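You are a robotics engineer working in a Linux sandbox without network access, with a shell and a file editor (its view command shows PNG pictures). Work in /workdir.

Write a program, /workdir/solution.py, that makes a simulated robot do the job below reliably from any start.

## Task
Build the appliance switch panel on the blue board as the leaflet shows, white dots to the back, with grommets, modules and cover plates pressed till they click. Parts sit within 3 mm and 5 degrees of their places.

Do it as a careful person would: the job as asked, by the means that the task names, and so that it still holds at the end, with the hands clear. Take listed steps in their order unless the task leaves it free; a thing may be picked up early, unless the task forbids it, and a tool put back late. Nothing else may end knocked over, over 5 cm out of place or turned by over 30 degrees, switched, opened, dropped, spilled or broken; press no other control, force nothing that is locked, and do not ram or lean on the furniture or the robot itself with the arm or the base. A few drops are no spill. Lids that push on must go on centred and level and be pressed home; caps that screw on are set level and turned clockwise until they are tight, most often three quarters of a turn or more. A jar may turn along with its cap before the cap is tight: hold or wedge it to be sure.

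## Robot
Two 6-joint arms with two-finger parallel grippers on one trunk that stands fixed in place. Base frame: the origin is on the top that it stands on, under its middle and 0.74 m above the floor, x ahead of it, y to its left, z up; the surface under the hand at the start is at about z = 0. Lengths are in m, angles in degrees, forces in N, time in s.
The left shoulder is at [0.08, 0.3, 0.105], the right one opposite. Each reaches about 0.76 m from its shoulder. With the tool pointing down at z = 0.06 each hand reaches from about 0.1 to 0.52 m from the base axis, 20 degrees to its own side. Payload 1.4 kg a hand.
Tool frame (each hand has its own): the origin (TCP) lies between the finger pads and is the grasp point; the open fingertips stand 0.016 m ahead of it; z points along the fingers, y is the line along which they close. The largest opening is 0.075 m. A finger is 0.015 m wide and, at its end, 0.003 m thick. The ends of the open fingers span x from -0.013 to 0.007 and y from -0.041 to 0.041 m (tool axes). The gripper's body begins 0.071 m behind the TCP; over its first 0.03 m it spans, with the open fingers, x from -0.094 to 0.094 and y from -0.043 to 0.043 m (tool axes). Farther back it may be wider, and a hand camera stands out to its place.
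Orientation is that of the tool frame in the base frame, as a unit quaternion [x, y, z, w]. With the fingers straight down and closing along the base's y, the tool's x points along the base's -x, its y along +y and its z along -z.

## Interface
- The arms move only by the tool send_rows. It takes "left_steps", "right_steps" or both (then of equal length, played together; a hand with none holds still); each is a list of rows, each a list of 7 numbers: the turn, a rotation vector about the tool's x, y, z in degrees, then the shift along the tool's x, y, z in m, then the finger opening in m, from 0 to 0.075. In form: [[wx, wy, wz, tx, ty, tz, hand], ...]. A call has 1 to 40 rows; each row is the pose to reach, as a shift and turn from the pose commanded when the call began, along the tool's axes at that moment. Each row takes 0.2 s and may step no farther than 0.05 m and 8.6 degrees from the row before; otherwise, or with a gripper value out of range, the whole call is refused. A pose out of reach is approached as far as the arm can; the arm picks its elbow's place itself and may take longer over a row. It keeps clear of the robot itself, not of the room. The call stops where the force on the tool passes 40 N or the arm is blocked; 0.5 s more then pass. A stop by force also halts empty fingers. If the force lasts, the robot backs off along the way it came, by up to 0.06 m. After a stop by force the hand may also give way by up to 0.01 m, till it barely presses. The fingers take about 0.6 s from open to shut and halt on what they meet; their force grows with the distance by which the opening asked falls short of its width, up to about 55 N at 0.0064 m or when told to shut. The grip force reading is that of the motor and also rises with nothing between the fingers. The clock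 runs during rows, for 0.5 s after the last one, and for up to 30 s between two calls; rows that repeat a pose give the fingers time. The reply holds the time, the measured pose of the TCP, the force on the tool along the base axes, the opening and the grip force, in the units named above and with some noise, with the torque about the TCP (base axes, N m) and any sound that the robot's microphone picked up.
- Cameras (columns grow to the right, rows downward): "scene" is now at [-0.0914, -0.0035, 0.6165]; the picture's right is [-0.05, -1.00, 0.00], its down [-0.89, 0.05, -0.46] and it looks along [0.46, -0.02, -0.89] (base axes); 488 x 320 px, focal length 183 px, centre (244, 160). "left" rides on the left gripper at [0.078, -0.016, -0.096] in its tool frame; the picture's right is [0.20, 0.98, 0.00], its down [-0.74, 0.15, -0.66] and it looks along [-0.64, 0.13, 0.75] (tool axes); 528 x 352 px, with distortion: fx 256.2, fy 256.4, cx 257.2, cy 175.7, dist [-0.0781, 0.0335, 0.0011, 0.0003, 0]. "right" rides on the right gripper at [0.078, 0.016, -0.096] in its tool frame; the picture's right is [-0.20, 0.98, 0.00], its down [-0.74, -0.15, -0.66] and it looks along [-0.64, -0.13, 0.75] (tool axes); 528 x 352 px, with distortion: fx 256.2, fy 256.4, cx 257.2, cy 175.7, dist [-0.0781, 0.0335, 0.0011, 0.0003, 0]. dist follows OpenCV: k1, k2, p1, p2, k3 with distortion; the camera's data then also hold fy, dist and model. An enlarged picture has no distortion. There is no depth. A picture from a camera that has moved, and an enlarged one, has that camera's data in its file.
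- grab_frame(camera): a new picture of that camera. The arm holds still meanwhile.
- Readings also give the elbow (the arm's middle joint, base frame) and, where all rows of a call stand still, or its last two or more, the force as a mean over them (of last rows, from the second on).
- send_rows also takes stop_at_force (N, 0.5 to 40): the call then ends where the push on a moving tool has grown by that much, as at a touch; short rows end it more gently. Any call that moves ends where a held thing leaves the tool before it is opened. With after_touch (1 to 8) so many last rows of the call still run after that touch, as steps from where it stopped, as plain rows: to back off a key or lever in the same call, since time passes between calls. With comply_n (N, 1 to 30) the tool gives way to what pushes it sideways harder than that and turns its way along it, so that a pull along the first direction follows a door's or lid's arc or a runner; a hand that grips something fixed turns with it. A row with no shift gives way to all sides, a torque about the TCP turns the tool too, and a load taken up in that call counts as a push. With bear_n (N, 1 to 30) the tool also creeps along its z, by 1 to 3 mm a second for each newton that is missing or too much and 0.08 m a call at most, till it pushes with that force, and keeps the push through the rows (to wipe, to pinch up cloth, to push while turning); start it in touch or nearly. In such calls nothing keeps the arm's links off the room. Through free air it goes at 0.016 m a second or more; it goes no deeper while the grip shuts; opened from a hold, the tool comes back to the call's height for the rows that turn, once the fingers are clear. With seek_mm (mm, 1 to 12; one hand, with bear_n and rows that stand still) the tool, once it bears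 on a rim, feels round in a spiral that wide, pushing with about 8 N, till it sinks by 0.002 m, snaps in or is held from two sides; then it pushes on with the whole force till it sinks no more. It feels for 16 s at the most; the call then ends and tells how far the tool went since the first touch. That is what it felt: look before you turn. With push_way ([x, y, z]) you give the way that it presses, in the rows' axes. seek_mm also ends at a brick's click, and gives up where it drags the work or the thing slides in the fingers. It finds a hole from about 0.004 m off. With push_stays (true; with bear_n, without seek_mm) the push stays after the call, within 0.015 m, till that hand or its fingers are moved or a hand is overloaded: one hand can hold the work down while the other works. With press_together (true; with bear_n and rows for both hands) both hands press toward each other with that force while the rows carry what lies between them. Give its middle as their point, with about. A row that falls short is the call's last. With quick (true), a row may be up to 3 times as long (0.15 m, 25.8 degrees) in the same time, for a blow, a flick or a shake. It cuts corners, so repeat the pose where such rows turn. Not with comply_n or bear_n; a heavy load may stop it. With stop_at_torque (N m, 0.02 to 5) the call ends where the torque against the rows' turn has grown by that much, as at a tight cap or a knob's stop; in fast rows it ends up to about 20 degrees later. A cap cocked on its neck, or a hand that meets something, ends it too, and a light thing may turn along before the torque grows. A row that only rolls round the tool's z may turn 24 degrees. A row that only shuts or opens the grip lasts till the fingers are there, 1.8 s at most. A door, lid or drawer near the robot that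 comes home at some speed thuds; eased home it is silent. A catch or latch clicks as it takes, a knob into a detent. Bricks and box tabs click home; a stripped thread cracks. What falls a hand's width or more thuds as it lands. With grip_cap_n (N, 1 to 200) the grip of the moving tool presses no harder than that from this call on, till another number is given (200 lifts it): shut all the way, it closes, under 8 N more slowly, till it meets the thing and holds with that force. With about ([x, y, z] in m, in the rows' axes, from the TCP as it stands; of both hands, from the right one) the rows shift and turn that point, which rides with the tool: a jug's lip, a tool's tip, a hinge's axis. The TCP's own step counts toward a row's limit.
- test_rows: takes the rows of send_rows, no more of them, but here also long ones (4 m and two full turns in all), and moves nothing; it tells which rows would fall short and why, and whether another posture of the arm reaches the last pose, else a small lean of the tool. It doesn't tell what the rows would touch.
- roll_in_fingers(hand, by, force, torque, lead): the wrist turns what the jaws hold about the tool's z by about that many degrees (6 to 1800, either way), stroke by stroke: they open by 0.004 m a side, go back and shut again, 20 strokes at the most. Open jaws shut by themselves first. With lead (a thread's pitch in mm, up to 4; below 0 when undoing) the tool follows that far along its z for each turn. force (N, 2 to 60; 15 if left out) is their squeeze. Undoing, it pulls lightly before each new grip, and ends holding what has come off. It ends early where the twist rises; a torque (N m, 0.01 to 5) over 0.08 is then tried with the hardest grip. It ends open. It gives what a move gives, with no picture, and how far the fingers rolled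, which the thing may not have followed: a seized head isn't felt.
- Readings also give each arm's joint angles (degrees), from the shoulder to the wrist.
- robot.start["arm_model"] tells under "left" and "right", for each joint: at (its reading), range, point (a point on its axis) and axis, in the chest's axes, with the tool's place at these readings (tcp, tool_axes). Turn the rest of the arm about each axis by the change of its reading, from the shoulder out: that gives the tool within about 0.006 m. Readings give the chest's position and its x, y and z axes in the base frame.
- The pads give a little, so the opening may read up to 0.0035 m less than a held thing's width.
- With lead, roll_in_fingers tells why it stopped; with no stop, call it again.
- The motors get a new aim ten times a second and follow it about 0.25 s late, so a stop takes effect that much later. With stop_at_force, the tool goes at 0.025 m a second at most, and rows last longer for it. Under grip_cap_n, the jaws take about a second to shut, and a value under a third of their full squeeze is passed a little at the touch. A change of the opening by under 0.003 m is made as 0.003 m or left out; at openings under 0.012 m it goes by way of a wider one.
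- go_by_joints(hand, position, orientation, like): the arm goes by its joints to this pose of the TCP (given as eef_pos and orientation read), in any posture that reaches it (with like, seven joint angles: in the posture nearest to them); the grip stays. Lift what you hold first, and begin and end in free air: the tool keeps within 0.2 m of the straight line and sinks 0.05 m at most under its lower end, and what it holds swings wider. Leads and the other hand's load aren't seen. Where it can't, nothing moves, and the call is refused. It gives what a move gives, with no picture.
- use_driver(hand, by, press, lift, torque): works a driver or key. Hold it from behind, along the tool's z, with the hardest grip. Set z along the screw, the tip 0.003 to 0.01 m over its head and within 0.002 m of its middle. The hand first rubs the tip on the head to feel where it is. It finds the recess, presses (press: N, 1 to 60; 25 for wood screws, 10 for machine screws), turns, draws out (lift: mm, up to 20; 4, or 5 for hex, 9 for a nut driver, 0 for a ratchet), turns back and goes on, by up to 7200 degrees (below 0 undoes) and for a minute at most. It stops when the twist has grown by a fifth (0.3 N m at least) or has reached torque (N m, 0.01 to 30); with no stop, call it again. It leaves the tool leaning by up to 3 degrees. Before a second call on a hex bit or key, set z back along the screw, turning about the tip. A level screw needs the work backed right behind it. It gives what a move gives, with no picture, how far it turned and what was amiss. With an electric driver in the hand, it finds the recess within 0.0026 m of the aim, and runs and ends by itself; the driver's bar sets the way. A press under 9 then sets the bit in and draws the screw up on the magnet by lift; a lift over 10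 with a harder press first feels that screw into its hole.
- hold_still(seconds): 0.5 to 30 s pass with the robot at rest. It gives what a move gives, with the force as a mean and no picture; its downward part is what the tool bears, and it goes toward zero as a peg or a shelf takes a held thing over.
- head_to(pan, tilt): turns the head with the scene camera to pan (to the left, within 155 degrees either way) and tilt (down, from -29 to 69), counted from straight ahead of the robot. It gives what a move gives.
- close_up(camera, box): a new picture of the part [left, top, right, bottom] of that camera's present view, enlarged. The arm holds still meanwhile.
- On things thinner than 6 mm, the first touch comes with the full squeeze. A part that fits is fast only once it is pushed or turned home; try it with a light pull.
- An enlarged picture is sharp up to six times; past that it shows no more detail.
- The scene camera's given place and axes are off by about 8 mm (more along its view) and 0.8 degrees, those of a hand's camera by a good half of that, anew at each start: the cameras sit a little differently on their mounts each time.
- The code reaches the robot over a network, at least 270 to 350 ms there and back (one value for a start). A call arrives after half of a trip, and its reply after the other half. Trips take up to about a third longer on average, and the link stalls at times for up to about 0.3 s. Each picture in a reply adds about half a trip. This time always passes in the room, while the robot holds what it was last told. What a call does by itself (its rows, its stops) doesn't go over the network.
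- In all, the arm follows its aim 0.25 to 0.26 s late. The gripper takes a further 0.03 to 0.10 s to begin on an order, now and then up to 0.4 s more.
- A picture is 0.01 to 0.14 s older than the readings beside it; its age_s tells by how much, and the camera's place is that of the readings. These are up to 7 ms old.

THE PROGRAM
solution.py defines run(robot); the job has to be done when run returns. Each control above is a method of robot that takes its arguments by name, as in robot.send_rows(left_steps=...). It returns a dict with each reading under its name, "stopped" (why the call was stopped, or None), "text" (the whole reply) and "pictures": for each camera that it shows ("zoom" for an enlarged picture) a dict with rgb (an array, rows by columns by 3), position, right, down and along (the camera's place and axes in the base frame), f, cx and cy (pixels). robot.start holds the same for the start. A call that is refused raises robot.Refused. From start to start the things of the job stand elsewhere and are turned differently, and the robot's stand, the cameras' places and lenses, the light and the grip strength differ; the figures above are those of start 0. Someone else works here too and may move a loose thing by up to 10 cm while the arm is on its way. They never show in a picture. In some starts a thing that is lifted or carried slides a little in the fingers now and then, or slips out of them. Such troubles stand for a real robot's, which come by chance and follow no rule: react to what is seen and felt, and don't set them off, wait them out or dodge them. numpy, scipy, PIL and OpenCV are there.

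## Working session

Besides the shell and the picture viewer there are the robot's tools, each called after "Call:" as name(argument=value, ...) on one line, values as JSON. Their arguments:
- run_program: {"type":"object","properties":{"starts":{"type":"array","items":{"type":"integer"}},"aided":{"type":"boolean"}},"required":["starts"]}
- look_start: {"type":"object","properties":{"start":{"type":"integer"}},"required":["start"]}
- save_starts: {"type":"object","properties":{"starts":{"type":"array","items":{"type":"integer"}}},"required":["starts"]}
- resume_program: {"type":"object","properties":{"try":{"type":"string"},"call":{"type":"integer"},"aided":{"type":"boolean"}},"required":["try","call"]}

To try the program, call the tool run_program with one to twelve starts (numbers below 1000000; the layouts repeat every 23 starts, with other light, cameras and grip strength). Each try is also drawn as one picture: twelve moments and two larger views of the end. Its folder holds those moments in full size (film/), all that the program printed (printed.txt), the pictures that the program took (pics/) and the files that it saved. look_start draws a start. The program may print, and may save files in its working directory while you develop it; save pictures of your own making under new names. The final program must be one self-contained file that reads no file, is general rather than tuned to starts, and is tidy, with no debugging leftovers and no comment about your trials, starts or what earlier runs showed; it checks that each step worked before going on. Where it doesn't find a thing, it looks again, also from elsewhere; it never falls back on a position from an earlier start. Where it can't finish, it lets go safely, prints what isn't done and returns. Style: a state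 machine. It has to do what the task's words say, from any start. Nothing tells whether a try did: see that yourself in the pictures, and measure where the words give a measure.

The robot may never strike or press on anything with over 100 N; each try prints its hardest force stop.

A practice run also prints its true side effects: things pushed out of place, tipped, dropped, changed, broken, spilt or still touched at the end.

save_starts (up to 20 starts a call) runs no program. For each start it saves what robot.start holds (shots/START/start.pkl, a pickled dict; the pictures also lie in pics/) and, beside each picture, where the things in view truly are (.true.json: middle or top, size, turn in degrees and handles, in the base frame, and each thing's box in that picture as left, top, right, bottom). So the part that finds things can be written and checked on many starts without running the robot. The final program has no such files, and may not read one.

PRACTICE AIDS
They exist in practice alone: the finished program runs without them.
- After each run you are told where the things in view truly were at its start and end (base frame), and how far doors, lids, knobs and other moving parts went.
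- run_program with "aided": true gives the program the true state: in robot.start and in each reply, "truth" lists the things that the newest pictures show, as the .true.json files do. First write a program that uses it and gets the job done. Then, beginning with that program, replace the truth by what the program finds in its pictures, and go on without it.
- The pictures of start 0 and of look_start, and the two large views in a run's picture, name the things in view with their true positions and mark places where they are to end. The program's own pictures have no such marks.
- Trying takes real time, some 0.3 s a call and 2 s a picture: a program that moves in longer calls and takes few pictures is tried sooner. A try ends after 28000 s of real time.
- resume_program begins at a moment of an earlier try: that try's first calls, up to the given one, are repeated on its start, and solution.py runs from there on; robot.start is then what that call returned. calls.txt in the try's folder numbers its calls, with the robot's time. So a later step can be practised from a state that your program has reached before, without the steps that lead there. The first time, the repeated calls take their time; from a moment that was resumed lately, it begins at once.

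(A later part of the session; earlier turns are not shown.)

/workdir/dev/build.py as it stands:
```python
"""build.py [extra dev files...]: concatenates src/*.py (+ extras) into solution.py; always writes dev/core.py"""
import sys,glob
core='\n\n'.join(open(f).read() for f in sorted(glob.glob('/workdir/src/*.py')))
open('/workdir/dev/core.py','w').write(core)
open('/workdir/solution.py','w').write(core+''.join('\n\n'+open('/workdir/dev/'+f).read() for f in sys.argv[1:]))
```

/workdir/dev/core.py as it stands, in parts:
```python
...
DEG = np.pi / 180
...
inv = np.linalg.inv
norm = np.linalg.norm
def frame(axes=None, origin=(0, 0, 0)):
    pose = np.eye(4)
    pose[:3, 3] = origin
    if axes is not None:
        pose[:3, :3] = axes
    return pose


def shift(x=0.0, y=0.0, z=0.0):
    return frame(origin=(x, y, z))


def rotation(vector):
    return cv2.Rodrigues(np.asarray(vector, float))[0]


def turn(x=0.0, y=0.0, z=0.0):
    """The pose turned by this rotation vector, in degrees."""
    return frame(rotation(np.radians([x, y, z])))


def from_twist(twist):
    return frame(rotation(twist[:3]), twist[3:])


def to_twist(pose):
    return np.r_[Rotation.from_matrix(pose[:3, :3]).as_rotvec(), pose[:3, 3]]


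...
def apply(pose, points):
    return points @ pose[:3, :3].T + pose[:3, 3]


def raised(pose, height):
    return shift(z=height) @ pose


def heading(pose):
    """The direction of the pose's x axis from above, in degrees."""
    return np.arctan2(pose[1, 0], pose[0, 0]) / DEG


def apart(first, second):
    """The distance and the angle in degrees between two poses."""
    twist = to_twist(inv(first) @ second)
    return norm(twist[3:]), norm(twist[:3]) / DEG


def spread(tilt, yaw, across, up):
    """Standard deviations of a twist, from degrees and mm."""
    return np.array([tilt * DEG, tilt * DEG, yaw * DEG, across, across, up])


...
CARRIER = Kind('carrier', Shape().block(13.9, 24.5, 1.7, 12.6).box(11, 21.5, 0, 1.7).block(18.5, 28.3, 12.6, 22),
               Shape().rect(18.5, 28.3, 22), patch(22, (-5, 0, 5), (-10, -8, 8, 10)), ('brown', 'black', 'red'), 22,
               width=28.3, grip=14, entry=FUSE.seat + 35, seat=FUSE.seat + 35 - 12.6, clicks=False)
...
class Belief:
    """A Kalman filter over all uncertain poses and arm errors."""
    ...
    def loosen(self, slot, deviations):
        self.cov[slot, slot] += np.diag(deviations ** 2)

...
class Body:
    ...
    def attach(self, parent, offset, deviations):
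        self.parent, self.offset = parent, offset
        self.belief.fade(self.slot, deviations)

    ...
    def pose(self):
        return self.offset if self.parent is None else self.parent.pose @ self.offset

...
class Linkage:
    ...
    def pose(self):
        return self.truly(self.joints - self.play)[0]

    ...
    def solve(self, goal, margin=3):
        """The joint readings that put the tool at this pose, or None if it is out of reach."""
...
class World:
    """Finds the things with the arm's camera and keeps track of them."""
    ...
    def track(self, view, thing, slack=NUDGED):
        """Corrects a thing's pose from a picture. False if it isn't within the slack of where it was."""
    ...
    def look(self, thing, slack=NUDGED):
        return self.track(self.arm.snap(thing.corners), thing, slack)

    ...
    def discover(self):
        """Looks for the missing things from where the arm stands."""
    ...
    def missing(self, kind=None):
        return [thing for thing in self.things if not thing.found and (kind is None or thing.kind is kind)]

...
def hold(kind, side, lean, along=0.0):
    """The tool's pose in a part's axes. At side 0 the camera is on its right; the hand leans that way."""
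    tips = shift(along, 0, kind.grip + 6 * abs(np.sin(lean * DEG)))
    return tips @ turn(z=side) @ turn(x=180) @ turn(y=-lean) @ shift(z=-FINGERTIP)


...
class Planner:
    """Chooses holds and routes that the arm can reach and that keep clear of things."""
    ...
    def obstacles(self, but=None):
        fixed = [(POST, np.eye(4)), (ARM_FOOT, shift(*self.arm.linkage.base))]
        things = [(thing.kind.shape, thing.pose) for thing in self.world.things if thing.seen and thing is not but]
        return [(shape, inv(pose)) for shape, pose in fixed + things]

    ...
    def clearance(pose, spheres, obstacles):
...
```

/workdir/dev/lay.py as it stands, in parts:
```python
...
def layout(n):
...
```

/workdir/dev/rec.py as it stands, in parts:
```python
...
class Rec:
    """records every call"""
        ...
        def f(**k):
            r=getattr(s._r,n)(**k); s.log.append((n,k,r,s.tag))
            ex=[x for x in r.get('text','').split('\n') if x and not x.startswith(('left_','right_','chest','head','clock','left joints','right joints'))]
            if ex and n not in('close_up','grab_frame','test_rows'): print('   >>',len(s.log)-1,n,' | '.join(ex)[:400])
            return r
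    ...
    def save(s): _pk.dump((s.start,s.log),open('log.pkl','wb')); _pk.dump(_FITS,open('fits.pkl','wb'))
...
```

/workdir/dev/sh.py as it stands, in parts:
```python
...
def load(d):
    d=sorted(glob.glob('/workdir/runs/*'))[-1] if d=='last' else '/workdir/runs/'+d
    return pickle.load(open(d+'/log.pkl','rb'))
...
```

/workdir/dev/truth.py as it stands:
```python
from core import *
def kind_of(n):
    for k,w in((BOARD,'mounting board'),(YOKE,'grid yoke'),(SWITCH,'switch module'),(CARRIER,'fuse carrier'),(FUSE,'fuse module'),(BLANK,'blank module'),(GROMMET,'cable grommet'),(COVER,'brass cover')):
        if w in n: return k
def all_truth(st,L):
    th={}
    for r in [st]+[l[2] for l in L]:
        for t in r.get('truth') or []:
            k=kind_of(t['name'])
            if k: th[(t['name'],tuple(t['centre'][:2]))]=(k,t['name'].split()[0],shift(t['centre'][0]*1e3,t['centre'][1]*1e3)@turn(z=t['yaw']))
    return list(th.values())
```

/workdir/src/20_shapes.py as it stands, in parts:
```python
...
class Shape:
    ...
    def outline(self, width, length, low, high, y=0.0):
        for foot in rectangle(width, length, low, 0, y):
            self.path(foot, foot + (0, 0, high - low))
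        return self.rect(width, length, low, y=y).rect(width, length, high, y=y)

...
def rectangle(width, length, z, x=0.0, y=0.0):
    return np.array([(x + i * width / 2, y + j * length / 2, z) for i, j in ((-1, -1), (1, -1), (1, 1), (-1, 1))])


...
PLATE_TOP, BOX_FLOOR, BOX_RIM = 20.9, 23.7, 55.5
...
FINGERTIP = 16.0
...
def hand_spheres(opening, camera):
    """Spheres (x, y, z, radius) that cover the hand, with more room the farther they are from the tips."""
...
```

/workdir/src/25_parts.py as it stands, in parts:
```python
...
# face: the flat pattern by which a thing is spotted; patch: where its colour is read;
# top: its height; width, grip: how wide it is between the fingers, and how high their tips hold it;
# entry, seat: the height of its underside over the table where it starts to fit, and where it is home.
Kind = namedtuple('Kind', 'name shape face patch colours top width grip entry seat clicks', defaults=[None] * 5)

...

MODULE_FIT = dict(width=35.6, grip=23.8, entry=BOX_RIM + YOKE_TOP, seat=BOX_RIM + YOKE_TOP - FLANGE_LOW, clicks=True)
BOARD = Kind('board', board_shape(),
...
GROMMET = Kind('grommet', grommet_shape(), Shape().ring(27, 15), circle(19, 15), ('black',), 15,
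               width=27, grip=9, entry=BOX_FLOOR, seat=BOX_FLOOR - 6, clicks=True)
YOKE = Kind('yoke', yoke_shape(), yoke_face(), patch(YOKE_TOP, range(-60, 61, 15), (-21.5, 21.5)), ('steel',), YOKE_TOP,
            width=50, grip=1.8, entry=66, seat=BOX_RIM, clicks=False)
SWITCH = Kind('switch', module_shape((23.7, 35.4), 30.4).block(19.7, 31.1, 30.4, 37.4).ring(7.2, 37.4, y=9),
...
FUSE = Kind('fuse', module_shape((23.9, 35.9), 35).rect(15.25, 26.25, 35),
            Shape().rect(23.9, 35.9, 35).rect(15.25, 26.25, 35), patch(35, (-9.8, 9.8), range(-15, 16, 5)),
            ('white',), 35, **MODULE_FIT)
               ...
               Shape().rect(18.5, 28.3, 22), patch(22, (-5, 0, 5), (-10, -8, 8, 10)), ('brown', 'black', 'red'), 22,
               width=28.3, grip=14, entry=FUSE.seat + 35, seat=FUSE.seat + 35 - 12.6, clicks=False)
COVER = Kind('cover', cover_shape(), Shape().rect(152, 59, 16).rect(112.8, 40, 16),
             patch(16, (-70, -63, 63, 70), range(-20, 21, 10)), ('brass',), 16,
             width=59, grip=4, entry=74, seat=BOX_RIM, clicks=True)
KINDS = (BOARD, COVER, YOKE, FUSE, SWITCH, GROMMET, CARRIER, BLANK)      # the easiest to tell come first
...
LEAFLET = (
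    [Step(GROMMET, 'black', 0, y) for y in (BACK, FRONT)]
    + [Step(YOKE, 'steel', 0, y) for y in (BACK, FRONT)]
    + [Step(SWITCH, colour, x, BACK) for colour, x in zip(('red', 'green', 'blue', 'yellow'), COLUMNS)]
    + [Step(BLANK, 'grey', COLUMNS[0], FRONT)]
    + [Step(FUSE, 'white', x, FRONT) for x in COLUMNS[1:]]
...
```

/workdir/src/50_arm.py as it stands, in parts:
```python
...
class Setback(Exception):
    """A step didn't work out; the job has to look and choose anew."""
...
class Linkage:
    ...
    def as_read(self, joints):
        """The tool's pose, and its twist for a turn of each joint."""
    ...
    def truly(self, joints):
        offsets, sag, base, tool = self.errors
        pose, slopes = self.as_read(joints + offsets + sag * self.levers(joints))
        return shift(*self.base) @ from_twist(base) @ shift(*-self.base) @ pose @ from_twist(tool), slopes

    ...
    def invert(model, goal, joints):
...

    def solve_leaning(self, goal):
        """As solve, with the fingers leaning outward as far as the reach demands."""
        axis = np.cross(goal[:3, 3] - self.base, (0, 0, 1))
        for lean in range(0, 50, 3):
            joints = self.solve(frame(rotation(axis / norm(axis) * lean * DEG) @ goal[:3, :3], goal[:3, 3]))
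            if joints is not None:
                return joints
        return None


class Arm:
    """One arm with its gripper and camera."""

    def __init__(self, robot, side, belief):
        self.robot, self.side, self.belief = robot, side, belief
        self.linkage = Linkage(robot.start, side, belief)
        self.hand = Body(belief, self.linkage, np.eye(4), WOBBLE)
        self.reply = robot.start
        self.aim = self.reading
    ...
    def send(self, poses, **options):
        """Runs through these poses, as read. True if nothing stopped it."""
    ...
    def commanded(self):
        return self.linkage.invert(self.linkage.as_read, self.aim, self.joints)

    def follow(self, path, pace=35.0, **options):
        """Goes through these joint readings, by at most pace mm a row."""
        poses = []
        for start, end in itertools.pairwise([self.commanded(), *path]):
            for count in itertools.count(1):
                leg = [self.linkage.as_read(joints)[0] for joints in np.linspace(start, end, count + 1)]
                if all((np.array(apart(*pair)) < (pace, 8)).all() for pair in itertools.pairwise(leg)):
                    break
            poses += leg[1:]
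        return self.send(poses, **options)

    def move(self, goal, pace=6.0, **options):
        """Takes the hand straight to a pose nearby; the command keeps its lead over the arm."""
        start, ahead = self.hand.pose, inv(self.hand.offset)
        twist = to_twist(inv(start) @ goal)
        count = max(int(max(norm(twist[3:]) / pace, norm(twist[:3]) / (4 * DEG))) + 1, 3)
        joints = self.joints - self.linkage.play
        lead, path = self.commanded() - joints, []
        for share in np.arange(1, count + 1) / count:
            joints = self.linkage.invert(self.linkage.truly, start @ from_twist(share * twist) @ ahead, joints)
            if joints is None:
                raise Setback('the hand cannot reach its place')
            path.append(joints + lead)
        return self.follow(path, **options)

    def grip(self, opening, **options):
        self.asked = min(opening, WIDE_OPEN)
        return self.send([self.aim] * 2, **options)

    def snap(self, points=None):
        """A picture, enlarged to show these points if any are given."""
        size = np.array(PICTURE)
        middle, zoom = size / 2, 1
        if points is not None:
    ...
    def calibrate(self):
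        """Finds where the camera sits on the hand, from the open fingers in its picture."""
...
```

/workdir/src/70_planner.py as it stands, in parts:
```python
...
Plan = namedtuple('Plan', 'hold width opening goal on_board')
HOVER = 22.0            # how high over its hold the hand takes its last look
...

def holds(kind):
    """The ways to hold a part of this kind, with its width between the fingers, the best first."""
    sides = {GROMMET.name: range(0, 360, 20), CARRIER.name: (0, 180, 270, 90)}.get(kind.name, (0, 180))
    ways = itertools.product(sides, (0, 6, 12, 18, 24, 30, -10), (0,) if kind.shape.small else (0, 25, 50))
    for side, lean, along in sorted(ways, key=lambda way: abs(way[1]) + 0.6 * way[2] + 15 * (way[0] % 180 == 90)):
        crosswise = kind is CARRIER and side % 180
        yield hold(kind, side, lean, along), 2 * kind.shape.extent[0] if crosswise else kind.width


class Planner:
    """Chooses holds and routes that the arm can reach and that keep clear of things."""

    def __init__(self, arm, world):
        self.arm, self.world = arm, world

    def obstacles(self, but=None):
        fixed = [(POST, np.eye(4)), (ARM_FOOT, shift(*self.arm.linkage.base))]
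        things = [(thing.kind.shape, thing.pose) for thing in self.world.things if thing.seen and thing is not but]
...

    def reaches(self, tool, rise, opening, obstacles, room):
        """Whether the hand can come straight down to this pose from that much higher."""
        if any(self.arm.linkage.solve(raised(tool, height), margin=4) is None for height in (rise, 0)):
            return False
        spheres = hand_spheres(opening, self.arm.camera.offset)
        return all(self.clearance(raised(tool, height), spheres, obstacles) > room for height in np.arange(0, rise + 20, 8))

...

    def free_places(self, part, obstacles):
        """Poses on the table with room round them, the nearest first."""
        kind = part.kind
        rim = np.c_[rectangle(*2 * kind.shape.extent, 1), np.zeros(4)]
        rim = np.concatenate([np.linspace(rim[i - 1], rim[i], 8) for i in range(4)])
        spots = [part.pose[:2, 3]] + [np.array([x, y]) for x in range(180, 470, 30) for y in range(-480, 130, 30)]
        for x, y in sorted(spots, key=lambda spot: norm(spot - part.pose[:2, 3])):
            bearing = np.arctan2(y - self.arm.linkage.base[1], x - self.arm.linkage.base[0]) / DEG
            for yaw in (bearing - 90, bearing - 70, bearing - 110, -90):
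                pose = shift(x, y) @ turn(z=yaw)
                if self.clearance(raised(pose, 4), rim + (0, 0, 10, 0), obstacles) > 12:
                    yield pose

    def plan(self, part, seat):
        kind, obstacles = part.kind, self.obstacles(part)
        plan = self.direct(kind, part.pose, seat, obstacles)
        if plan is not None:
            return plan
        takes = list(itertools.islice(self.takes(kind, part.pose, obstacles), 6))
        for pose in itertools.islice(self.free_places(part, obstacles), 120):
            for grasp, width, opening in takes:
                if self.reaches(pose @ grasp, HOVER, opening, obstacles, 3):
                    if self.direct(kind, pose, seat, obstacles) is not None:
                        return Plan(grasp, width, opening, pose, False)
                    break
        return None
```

```bash
cd /workdir; cat > dev/t10.py <<'E'
from lay import *
A,W=layout(10); P=Planner(A,W); print(np.degrees(A.linkage.limits).T)
t=[t for t in W.things if t.kind is CARRIER and t.found and t.pose[0,3]<160][0]; ob=P.obstacles(t)
for side in(0,90,180,270):
  for lean in(-30,-20,-10,0,12,24):
    T=t.pose@hold(CARRIER,side,lean); q=A.linkage.solve(T,margin=-60); S=hand_spheres(40,A.camera.offset)
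    print(side,lean,None if q is None else np.degrees(q).round(),A.linkage.solve(T,4) is not None,'%.0f'%P.clearance(T,S,ob),'%.0f'%P.clearance(T,S,ob[2:]))
for lean in(0,10,20,30,35,40,45):
    print(lean,[max([r for r in range(300,760,5) if A.linkage.solve(shift(60+r,-300,z)@turn(z=180)@turn(x=180)@turn(y=-lean)@shift(z=-16),4) is not None],default=0) for z in(5,30,60,100)])
E
python3 dev/t10.py
```

```text
[[-148.  -88.    2.  -88.    2. -118.]
 [ 173.  118.  175.   88.  178.  118.]]
0 -30 [ 75. -11. 150.  65. 109. -36.] True -5 8
0 -20 [ 67. -23. 151.  66. 105. -46.] True -12 12
0 -10 [ 56. -34. 152.  67.  99. -58.] True -15 17
0 0 [ 41. -41. 152.  68.  90. -74.] True -14 17
0 12 [ 18. -41. 151.  72.  78. -98.] True -14 17
0 24 [  -4.  -33.  149.   76.   69. -121.] False -14 17
90 -30 None False -58 17
90 -20 [-93. -65. 162.  92.  72.  60.] False -55 17
90 -10 [-17. -70. 159.  83.  83. 139.] False -50 17
90 0 [  6. -56. 156.  80.  90. 161.] False -37 17
90 12 [ 14. -38. 150.  80.  92. 169.] False -19 17
90 24 [ 17. -22. 145.  81.  93. 173.] False 2 2
180 -30 [-32.  -4. 144.  66.  74.  29.] True 11 11
180 -20 [-27. -15. 147.  65.  78.  36.] True 8 17
180 -10 [-19. -26. 149.  65.  83.  45.] True -3 17
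180 0 [ -8. -36. 151.  65.  90.  57.] True -12 17
180 12 [ 12. -42. 151.  68. 102.  76.] True -15 17
180 24 [ 35. -40. 151.  73. 114. 101.] True -15 17
270 -30 [ 21.   8. 132.  70.  92.  -4.] True -3 -3
270 -20 [ 20.  -3. 137.  66.  92.  -5.] True 8 9
270 -10 [ 19. -15. 142.  63.  91.  -6.] True -3 17
270 0 [ 18. -28. 147.  61.  90.  -7.] True -17 17
270 12 [ 15. -45. 152.  60.  88. -10.] True -37 17
270 24 [  9. -63. 157.  63.  84. -15.] True -35 17
0 [455, 445, 420, 375]
10 [510, 500, 485, 455]
20 [555, 545, 535, 515]
30 [605, 595, 585, 565]
35 [625, 620, 610, 590]
40 [650, 645, 635, 615]
45 [670, 665, 655, 640]
```

```bash
cd /workdir; python3 - <<'E'
p='src/25_parts.py'; s=open(p).read()
s=s.replace("""# top: its height; width, grip: how wide it is between the fingers, and how high their tips hold it;
""","""# top: its height; waist: its width and length where it is gripped; grip: how high the fingertips hold it;
""").replace("top width grip","top waist grip").replace("width=35.6,","waist=(23.7, 35.6),").replace("width=27,","waist=(27, 27),").replace("width=50,","waist=(140, 50),").replace("width=28.3,","waist=(18.5, 28.3),").replace("width=59, grip=4, entry=74","waist=(152, 59), grip=4, entry=68")
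open(p,'w').write(s)

p='src/50_arm.py'; s=open(p).read()
a=s.index("    def solve_leaning"); b=s.index("class Arm:")
s=s[:a]+'''    def solve_leaning(self, goal):
        """As solve, with the fingers leaning outward as far as the reach demands."""
        axis = np.cross(goal[:3, 3] - self.base, (0, 0, 1))
        tips = apply(goal, np.array([0, 0, FINGERTIP]))
        for lean in (0, 1, 2, 3, 4, 6, 8, 10, 13, 16, 20, 25, 30, 36, 43):
            joints = self.solve(shift(*tips) @ frame(rotation(axis / norm(axis) * lean * DEG)) @ shift(*-tips) @ goal)
            if joints is not None:
                return joints
        return None


'''+s[b:]
a=s.index("    def follow("); b=s.index("    def grip(")
s=s[:a]+'''    def follow(self, path, pace=35.0, **options):
        """Goes through these joint readings, by at most pace mm a row; the command keeps its lead over the arm."""
        limits = self.linkage.limits + (0.5 * DEG, -0.5 * DEG)
        lead = self.commanded() - self.joints + self.linkage.play
        poses = []
        for start, end in itertools.pairwise([self.commanded(), *np.clip(np.array(path) + lead, *limits.T)]):
            for count in itertools.count(1):
                leg = [self.linkage.as_read(joints)[0] for joints in np.linspace(start, end, count + 1)]
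                if all((np.array(apart(*pair)) < (pace, 8)).all() for pair in itertools.pairwise(leg)):
                    break
            poses += leg[1:]
        return self.send(poses, **options)

    def move(self, goal, pace=6.0, **options):
        """Takes the hand straight to a pose nearby."""
        start, ahead = self.hand.pose, inv(self.hand.offset)
        twist = to_twist(inv(start) @ goal)
        count = max(int(max(norm(twist[3:]) / pace, norm(twist[:3]) / (4 * DEG))) + 1, 3)
        path = [self.joints]
        for share in np.arange(1, count + 1) / count:
            path.append(self.linkage.invert(self.linkage.truly, start @ from_twist(share * twist) @ ahead, path[-1]))
            if path[-1] is None:
                raise Setback('the hand cannot reach its place')
        return self.follow(path[1:], **options)

    def attainable(self, goal):
        """This pose of the hand, leaning as far as the reach demands."""
        joints = self.linkage.solve_leaning(goal @ inv(self.hand.offset))
        if joints is None:
            raise Setback('the hand cannot reach its place')
        return self.linkage.truly(joints)[0] @ self.hand.offset

'''+s[b:]
open(p,'w').write(s)

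p='src/70_planner.py'; s=open(p).read()
a=s.index("def holds("); b=s.index("class Planner:")
s=s[:a]+'''def holds(kind):
    """The ways to hold a part of this kind, with its width between the fingers, the best first."""
    sides = range(0, 360, 30) if kind is GROMMET else (0, 180, 270, 90) if kind.shape.small else (0, 180)
    ways = itertools.product(sides, LEANS, (0,) if kind.shape.small else (0, 25, 50))
    for side, lean, along in sorted(ways, key=lambda way: abs(way[1]) + 0.6 * way[2] + 20 * (way[0] % 180 == 90)):
        yield hold(kind, side, lean, along), kind.waist[0 if side % 180 else 1]


def backed(tool, distance):
    return tool @ shift(z=-distance)


'''+s[b:]
s=s.replace("POST =","LEANS = (0, 6, 12, 18, 24, 30, 36, -10, -20, -30)\nPOST =")
a=s.index("    def reaches("); b=s.index("    def free_places")
s=s[:a]+'''    def reaches(self, tool, before, opening, obstacles, room):
        """Whether the hand can come straight to this pose from the one before, with this much room."""
        if any(self.arm.linkage.solve(pose, margin=4) is None for pose in (before, tool)):
            return False
        spheres = hand_spheres(opening, self.arm.camera.offset)
        return all(self.clearance(tool + share * (before - tool), spheres, obstacles) > room for share in np.linspace(0, 1.5, 6))

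    def takes(self, kind, pose, obstacles):
        """The holds, widths and openings with which a part can be taken from this pose."""
        for room, spare in ((3, 12), (1.2, 7)):
            for grasp, width in holds(kind):
                if self.reaches(pose @ grasp, backed(pose @ grasp, HOVER), width + spare, obstacles, room):
                    yield grasp, width, width + spare

    def direct(self, kind, pose, seat, obstacles):
        """A plan that takes a part from this pose to its seat on the board, or None."""
        seats = [seat @ turn(z=yaw) for yaw in range(0, 360, 30)] if kind is GROMMET else [seat]
        for grasp, width, opening in self.takes(kind, pose, obstacles):
            for goal in sorted(seats, key=lambda goal: abs(heading(goal @ grasp))):
                tool = self.world.board.pose @ goal @ grasp
                if self.reaches(tool, raised(tool, kind.entry - kind.seat + 6), width + 3, obstacles, 0.2):
                    return Plan(grasp, width, opening, goal, True)
        return None

'''+s[b:]
s=s.replace("self.reaches(pose @ grasp, HOVER, opening, obstacles, 3)","self.reaches(pose @ grasp, raised(pose @ grasp, 10), opening, obstacles, 3)")
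s+='''
    def route(self, goal, load=None):
        """Joint readings that lead up, across and down to this pose of the hand, or to these readings."""
        arm, linkage = self.arm, self.arm.linkage
        spheres, obstacles = hand_spheres(arm.opening, arm.camera.offset), self.obstacles(load)
        if load is not None:
            rim = apply(load.offset, outline(load.kind.shape, 0))
            spheres = np.r_[spheres, np.c_[rim, np.zeros(len(rim))]]
        rises = np.arange(0, 161, 16)
        ups = [arm.joints] + [linkage.solve_leaning(raised(arm.hand.pose, rise)) for rise in rises[1:]]
        downs = [goal] if goal.ndim == 1 else [linkage.solve_leaning(raised(goal, rise)) for rise in rises]
        ups, downs = (list(itertools.takewhile(lambda joints: joints is not None, leg)) for leg in (ups, downs))
        for i, j in sorted(itertools.product(range(len(ups)), range(len(downs))), key=lambda pair: norm(pair)):
            count = int(np.abs(ups[i] - downs[j]).max() / (2.5 * DEG)) + 3
            across = np.linspace(ups[i], downs[j], count)
            across = across[np.argsort(np.arange(-1, count - 1) * 0.618 % 1)]
            if all(self.clearance(linkage.truly(joints)[0], spheres, obstacles) > 14 for joints in across):
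                return ups[1:i + 1] + downs[j::-1]
        raise Setback('there is no free way')
'''
s=s.replace("""        rim = np.c_[rectangle(*2 * kind.shape.extent, 1), np.zeros(4)]
        rim = np.concatenate([np.linspace(rim[i - 1], rim[i], 8) for i in range(4)])
""","""        rim = np.insert(outline(kind.shape, 15), 3, 0, axis=1)
""").replace("self.clearance(raised(pose, 4), rim + (0, 0, 10, 0), obstacles) > 12","self.clearance(pose, rim, obstacles) > 12")
s=s.replace("def backed(","""def outline(shape, z):
    \"\"\"Points all round a shape, at this height.\"\"\"
    corners = rectangle(*2 * shape.extent, z)
    return np.concatenate([np.linspace(corners[i - 1], corners[i], 10) for i in range(4)])


def backed(""")
open(p,'w').write(s)
E
cat > src/80_job.py <<'E'
# ---------------------------------------------------------------- job

# Joint readings, in degrees, from which the hand camera looks down on the table.
LOOKOUTS = np.radians([(0, -10, 100, 70, 60, 90), (30, -10, 100, 70, 60, 90), (30, 15, 65, 80, 60, 90),
                       (-15, 5, 80, 78, 60, 90), (-40, -10, 100, 70, 60, 90), (-65, -20, 105, 80, 60, 90),
                       (-15, -25, 110, 85, 120, -90), (15, 5, 80, 78, 120, -90)])
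PARKED = np.radians((25, -30, 110, 75, 90, 0))
IN_HAND = spread(1.5, 2, 1.2, 1)
SEATED = spread(0.4, 0.7, 0.6, 0.4)


class State(Enum):
    PREPARE = auto()
    SEARCH = auto()
    CHOOSE = auto()
    APPROACH = auto()
    GRASP = auto()
    CARRY = auto()
    SET_DOWN = auto()
    INSERT = auto()
    PRESS = auto()
    RELEASE = auto()
    FINISH = auto()
    END = auto()


class Job:
    """The state machine. Each state is a method that gives the next state."""

    def __init__(self, robot):
        self.belief = Belief()
        self.arm = Arm(robot, 'right', self.belief)
        self.idle_arm = Arm(robot, 'left', Belief())
        self.world = World(self.belief, self.arm)
        self.planner = Planner(self.arm, self.world)
        self.board = self.world.board
        self.fitted = []        # the parts of the steps that are done
        self.part = self.plan = None

    def run(self):
        state = State.PREPARE
        while state is not State.END:
            state = getattr(self, state.name.lower())()

    @property
    def step(self):
        return LEAFLET[len(self.fitted)]

    def prepare(self):
        for arm, posture in ((self.idle_arm, PARKED), (self.arm, LOOKOUTS[0])):
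            arm.follow([np.r_[arm.joints[0], posture[1:]], posture])
        self.arm.calibrate()
        return State.SEARCH

    def search(self):
        self.arm.grip(0)
        for lookout in LOOKOUTS:
            self.arm.follow([lookout])
            self.world.discover()
            if not self.world.missing():
                break
        return State.CHOOSE

    def choose(self):
        if len(self.fitted) == len(LEAFLET):
            return State.FINISH
        step = self.step
        parts = [thing for thing in self.world.things if thing.found and thing.parent is None
                 and thing.kind is step.kind and thing.colour == step.colour]
        for self.part in sorted(parts, key=lambda part: norm(part.pose[:3, 3] - self.arm.linkage.base)):
            self.plan = self.planner.plan(self.part, seat_of(step))
            if self.plan is not None:
                return State.APPROACH
        return State.FINISH

    def approach(self):
        arm, part, plan = self.arm, self.part, self.plan
        path = self.planner.route(backed(part.pose @ plan.hold, HOVER + 10))
        arm.asked = plan.opening
        arm.follow(path)
        for distance in (HOVER, 0):
            for _ in range(4):
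                if not self.world.look(part):
                    raise Setback(f'the {part} is gone')
                goal = backed(part.pose @ plan.hold, distance)
                error = to_twist(inv(arm.hand.pose) @ goal)
                if (np.abs(error) < spread(1.5, 1.5, 1.5 if distance else 1, 4 if distance else 0.8)).all():
                    break
                arm.move(goal)
        return State.GRASP

    def grasp(self):
        arm, part = self.arm, self.part
        arm.grip(0, grip_cap_n=25 if part.kind is GROMMET else 200)
        offset = inv(arm.hand.pose) @ part.pose
        part.attach(arm.hand, shift(y=-offset[1, 3]) @ offset, IN_HAND)
        arm.move(arm.attainable(backed(arm.hand.pose, 12)))
        self.world.look(part, IN_HAND * 2)
        return State.CARRY

    def target(self):
        """Where the part in hand is to end."""
        if not self.plan.on_board:
            return self.plan.goal
        if self.host is self.board:
            return self.board.pose @ self.plan.goal
        return self.host.pose @ inv(seat_of(LEAFLET[self.fitted.index(self.host)])) @ self.plan.goal

    @property
    def host(self):
        """What the part of this step fits into."""
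        step = self.step
        for done, part in zip(LEAFLET[len(self.fitted) - 1::-1], self.fitted[::-1]):
            if done.y == step.y and (done.kind is YOKE or done.kind is FUSE and step.kind is CARRIER and done.x == step.x):
                return part
        return self.board

    def hand_at(self, height):
        """The hand's pose that holds the part this high over its target."""
        return self.arm.attainable(raised(self.target(), height) @ inv(self.part.offset))

    def carry(self):
        kind = self.part.kind
        height = kind.hover - kind.seat if self.plan.on_board else 12
        self.arm.follow(self.planner.route(self.hand_at(height), self.part), pace=20)
        return State.INSERT if self.plan.on_board else State.SET_DOWN

    def set_down(self):
        arm, part = self.arm, self.part
        for height in (4, -0.5):
            arm.move(self.hand_at(height))
        arm.grip(self.plan.opening)
        part.attach(None, shift(*part.pose[:2, 3]) @ turn(z=heading(part.pose)), spread(0.2, 3, 2, 0.3))
        arm.move(arm.attainable(backed(arm.hand.pose, HOVER)))
        return State.CHOOSE

    def watch(self):
        """Looks at the part in hand and at its place, and gives its pose in the axes of that place."""
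        part, world = self.part, self.world
        around = apply(self.target(), rectangle(*2 * part.kind.shape.extent + 40, part.kind.entry - part.kind.seat))
        view = self.arm.snap(np.r_[part.corners, around])
        self.seen = [world.track(view, self.board), self.host is self.board or world.track(view, self.host, SEATED), world.track(view, part, IN_HAND * 2)]
        return to_twist(inv(self.target()) @ part.pose)

    def insert(self):
        kind, arm = self.part.kind, self.arm
        entry = kind.entry - kind.seat
        self.belief.loosen(self.board.slot, spread(0.05, 0.3, 0.7, 0.1))
        self.belief.loosen(self.part.slot, IN_HAND / 4)
        self.watch()
        for height, room in ((entry + 12, 1.5), (entry + 3, 0.6)):
            for _ in range(6):
                arm.move(self.hand_at(height), pace=4)
                error = self.watch()
                if np.abs(error[3:5]).max() < room and abs(error[5] - height) < 2:
                    break
        for height in np.linspace(entry - 3, 0, int(entry / 7) + 1):
            arm.move(self.hand_at(height), pace=2)
            error = self.watch()
        return State.PRESS

    def press(self):
        arm = self.arm
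        down = (-arm.hand.pose[2, :3]).tolist()
        for force in (10, 20, 30) if self.part.kind.clicks else (3,):
            arm.send([arm.aim] * 10, bear_n=force, push_way=down)
            arm.aim = arm.reading
            self.watch()
            if 'click' in arm.reply['text']:
                break
        return State.RELEASE

    def release(self):
        arm, part = self.arm, self.part
        arm.move(raised(arm.hand.pose, 3))
        arm.grip(self.plan.width + 4)
        part.attach(self.board, inv(self.board.pose) @ self.target(), SEATED)
        arm.move(arm.attainable(raised(arm.hand.pose, max(BOX_RIM - part.kind.seat, 0) + 14)))
        self.fitted.append(part)
        return State.CHOOSE

    def finish(self):
        self.arm.follow(self.planner.route(LOOKOUTS[0]))
        return State.END


def seat_of(step):
    return shift(step.x, step.y, step.kind.seat)


def run(robot):
    Job(robot).run()
E
python3 - <<'E'
p='/workdir/src/25_parts.py'; s=open(p).read()
s=s.replace("waist grip entry seat clicks', defaults=[None] * 5","waist grip hover entry seat clicks', defaults=[None] * 6")
s=s.replace("# entry, seat: the height of its underside over the table where it starts to fit, and where it is home.","# hover, entry, seat: the height of its underside where it is clear of the board, starts to fit, and is home.")
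s=s.replace("grip=23.8, entry","grip=23.8, hover=90, entry").replace("grip=9, entry","grip=9, hover=68, entry").replace("grip=1.8, entry","grip=1.8, hover=80, entry").replace("grip=14, entry","grip=14, hover=97, entry").replace("grip=4, entry","grip=4, hover=97, entry")
open(p,'w').write(s)
E
cat > dev/trace.py <<'E'
_STOP=globals().get('_STOP',17)
def _trace(J,robot):
    for st in State:
        n=st.name.lower()
        if hasattr(J,n):
            def w(f=getattr(J,n),n=n):
                robot.tag=n
                if n=='choose' and len(J.fitted)>=_STOP: return State.FINISH
                if n not in('choose',): print('[%d t%.0f] %s %s'%(len(robot.log),J.arm.reply['clock'],n,J.part if n in('approach','recover') else ''),
                    ('side %d lean %d board %s'%(heading(J.plan.hold),np.degrees(np.arccos(-J.plan.hold[2,2])),J.plan.on_board) if n=='approach' else 'open %.1f'%J.arm.opening if n=='carry' else ''))
                return f()
            setattr(J,n,w)
    def watch(f=J.watch):
        e=f(); s=[x['r'][3] for x in _FITS if x['i']==len(robot.log)-1][::2]
        print('     %d'%(len(robot.log)-1),e*_U,'F',np.array(J.arm.reply['right_contact_force']),'lead',(J.arm.aim-J.arm.reading)[:3,3].round(1),np.array(s)); return e
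    J.watch=watch
def run(robot):
    robot=Rec(robot)
    try:
        J=Job(robot); _trace(J,robot); J.run()
    finally: robot.save()
E
echo "_STOP=5" > dev/opt.py; python3 dev/build.py rec.py opt.py trace.py; python3 -c "import solution"; python3 dev/lay.py 0 1 5 6 9 10 13 14 17 18
```

```text
0 1s gr:l0 | yo:l0 | yo:l6 | sw:l0 | sw:l0 | sw:l0 | sw:l0 | bl:l0 | fu:l0 | fu:l0 | ca:l-10 | ca:l-10 | ca:l0 | co:l18 | co:l36 a25
1 3s gr:l0 | yo:l0 | yo:l0 | sw:l0 | sw:l0 | sw:l0 | sw:l0 | bl:l0 | fu:l0 | fu:l0 | fu:s180 l0 | ca:l-10 | ca:l-20 | co:l12 | co:NONE[512. 117. -88.]
5 3s gr:s120 l0 | gr:s150 l0 | yo:l0 | yo:l0 | sw:l0 | sw:l0 | sw:s180 l0 | sw:s180 l0 | bl:l0 | fu:l0 | fu:l0 | ca:l0 | ca:l0 | co:l12 | co:NONE[ 518.   82. -109.]
6 5s gr:l0 | gr:l0 | yo:l0 | yo:l0 | sw:l0 | sw:l0 | sw:R(s180 l0 0mm 44°) l0 | sw:l0 | bl:l0 | fu:l0 | fu:l0 | ca:l-10 | ca:l0 | co:l18 | co:NONE[478. 117. -93.]
9 1s gr:s120 l0 | gr:l0 | yo:l0 | yo:l6 | sw:l0 | sw:l0 | sw:s180 l0 | sw:l0 | bl:l0 | fu:l0 | fu:s180 l0 | fu:l0 | ca:l0 | co:l18 | co:l36 a50
10 1s gr:s120 l0 | gr:l0 | yo:l0 | yo:l6 | sw:l0 | sw:l0 | sw:l0 | sw:s180 l0 | bl:l0 | fu:l0 | fu:l0 | ca:l-10 | ca:s180 l-20 | co:l18 | co:l24
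13 1s gr:s120 l0 | gr:l0 | yo:l0 | yo:l6 | sw:l0 | sw:l0 | sw:l0 | bl:l0 | fu:l0 | fu:l0 | fu:l0 | ca:l-10 | co:l12 | co:l36 a50
14 3s gr:s60 l0 | gr:l0 | yo:l0 | yo:l6 | sw:s180 l-10 | sw:l0 | sw:l0 | sw:l0 | bl:l0 | fu:l0 | ca:l0 | ca:R(l-30 0mm 13°) s180 l-30 | ca:s180 l0 | co:l18 | co:l36
17 3s gr:l0 | yo:l0 | yo:l12 | sw:l6 | sw:l0 | sw:l0 | bl:l0 | fu:l0 | fu:l0 | fu:l0 | ca:l0 | ca:l0 | ca:s270 l0 | co:NONE[392. 160. -91.] | co:l36 a25
18 1s gr:l0 | yo:l0 | yo:l6 | sw:l0 | sw:l0 | sw:s180 l0 | sw:l0 | bl:l0 | fu:l0 | fu:l0 | ca:l0 | ca:s270 l0 | ca:l-10 | co:l24 | co:l36
```

Call:
run_program(starts=[7])

```text
start 7: the program ran to its end; ended at 393 s after 265 calls; force stops 4, the hardest at 44 N; side effects: oven module is still touched; picture: runs/019_start7/film.png
truly, at the start (base frame, m): blue mounting board middle [0.321, -0.143, 0.033], turned -96.0 degrees; grid yoke middle [0.187, 0.059, 0.004], turned -80.0 degrees; grid yoke middle [0.276, 0.114, 0.004], turned -95.0 degrees; brown fuse carrier middle [0.315, -0.441, 0.011], turned -83.0 degrees; black fuse carrier middle [0.126, -0.19, 0.011], turned -98.0 degrees; red fuse carrier middle [0.235, -0.341, 0.011], turned -90.0 degrees; brass cover plate middle [0.402, 0.061, 0.008], turned -92.0 degrees; cable grommet middle [0.502, -0.27, 0.008], turned -107.0 degrees; brass cover plate middle [0.484, 0.085, 0.008], turned -87.0 degrees; red switch module middle [0.422, -0.328, 0.019], turned -91.0 degrees; green switch module middle [0.309, -0.285, 0.019], turned -90.0 degrees; blue switch module middle [0.484, -0.363, 0.019], turned -88.0 degrees; yellow switch module middle [0.308, -0.398, 0.019], turned -93.0 degrees; grey blank module middle [0.481, -0.208, 0.018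], turned -61.0 degrees; white fuse module middle [0.294, -0.34, 0.018], turned -65.0 degrees; white fuse module middle [0.41, -0.38, 0.018], turned -119.0 degrees
truly, at the end (base frame, m): blue mounting board middle [0.338, -0.151, 0.033], turned -103.0 degrees; grid yoke middle [0.187, 0.059, 0.004], turned -80.0 degrees; grid yoke middle [0.276, 0.114, 0.004], turned -95.0 degrees; brown fuse carrier middle [0.315, -0.441, 0.011], turned -83.0 degrees; black fuse carrier middle [0.126, -0.19, 0.011], turned -98.0 degrees; red fuse carrier middle [0.235, -0.341, 0.011], turned -90.0 degrees; cable grommet middle [0.377, -0.161, 0.026], turned -35.0 degrees; brass cover plate middle [0.402, 0.061, 0.008], turned -92.0 degrees; cable grommet middle [0.294, -0.142, 0.032], turned -100.0 degrees; brass cover plate middle [0.484, 0.085, 0.008], turned -87.0 degrees; red switch module middle [0.338, -0.17, 0.216], turned 103.0 degrees; green switch module middle [0.309, -0.285, 0.019], turned -90.0 degrees; blue switch module middle [0.484, -0.363, 0.019], turned -88.0 degrees; yellow switch module middle [0.308, -0.398, 0.019], turned -93.0 degrees; grey blank module middle [0.481, -0.208, 0.018], turned -61.0 degrees; white fuse module middle [0.294, -0.34, 0.018], turned -65.0 degrees
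far: 4, the hardest at 44 N
   >> 233 send_rows stops so far: 4, the hardest at 44 N
[235 t338] carry  open 40.8
   >> 235 send_rows stops so far: 4, the hardest at 44 N
[236 t343] insert  
     236 [ 0.12  0.67  0.41 -6.14 -1.47 51.98] F [-3.  -2.5 -1.4] lead [0.5 0.7 0.7] [0.47 0.4  0.78]
   >> 237 send_rows stops so far: 4, the hardest at 44 N
     238 [-0.09 -0.21  0.2  -1.89 -0.96 30.71] F [-2.5 -2.2 -1.6] lead [ 1.8 -2.5  3.4] [0.51 0.41 0.8 ]
   >> 239 send_rows stops so far: 4, the hardest at 44 N
     240 [-0.09 -0.13  0.03 -0.46  0.07 31.06] F [ 1.3  1.1 -0.4] lead [ 0.5 -2.2  4.5] [0.49 0.41 0.81]
   >> 241 send_rows stops so far: 4, the hardest at 44 N
     242 [ 0.01  0.11 -0.03  0.62 -0.15 23.32] F [ 0.7  1.3 -0.4] lead [ 0.9 -1.5  4.3] [0.46 0.4  0.81]
   >> 243 send_rows stops so far: 4, the hardest at 44 N
     244 [-0.02  0.13 -0.02  0.79  0.04 23.29] F [-0.6 -0.6 -0.5] lead [ 1.3 -0.6  4.4] [0.48 0.41 0.82]
   >> 245 send_rows stops so far: 4, the hardest at 44 N
     246 [ 0.01  0.14 -0.1   0.65 -0.   23.37] F [ 0.4  0.6 -0.2] lead [ 1.5 -0.3  4.3] [0.53 0.41 0.81]
   >> 247 send_rows stops so far: 4, the hardest at 44 N
     248 [ 0.2   0.11 -0.09  0.44  0.54 24.17] F [-0.3 -0.7 -1.7] lead [ 1.7 -0.3  3.8] [0.53 0.39 0.81]
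   >> 249 send_rows stops so far: 4, the hardest at 44 N
     250 [ 0.24  0.07 -0.05 -0.83  1.28 20.25] F [ 0.4 -0.2 -0.4] lead [ 0.7 -0.4  0.3] [0.52 0.4  0.82]
   >> 251 send_rows stops so far: 4, the hardest at 44 N
     252 [ 0.25  0.22  0.01 -0.94  0.69 13.07] F [-0.7 -1.3  2.4] lead [ 0.2 -1.1 -4.1] [0.46 0.46 0.82]
   >> 253 send_rows stops so far: 4, the hardest at 44 N
     254 [ 1.04  1.12 -0.01 -0.8   0.61 12.62] F [-1.5  0.2  7.1] lead [ -0.8  -0.4 -16.6] [0.44 0.46 0.81]
[255 t369] press  
   >> 255 send_rows stops so far: 4, the hardest at 44 N
     256 [ 1.06  1.12  0.01 -0.77  0.71 12.51] F [1.2 1.3 9.9] lead [0. 0. 0.] [0.45 0.45 0.82]
   >> 257 send_rows stops so far: 4, the hardest at 44 N
     258 [ 1.91  1.52  0.15 -0.56  1.23 11.91] F [ 0.   1.8 18.7] lead [0. 0. 0.] [0.45 0.46 0.83]
   >> 259 send_rows stops so far: 4, the hardest at 44 N
     260 [2.89 2.42 0.29 0.13 0.34 8.76] F [-2.9  1.5 27.4] lead [0. 0. 0.] [0.51 0.47 0.78]
[261 t381] release  
   >> 261 send_rows stops so far: 4, the hardest at 44 N
   >> 262 send_rows stops so far: 4, the hardest at 44 N
   >> 263 send_rows stops so far: 4, the hardest at 44 N
[264 t387] finish  
   >> 264 send_rows stops so far: 4, the hardest at 44 N
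```

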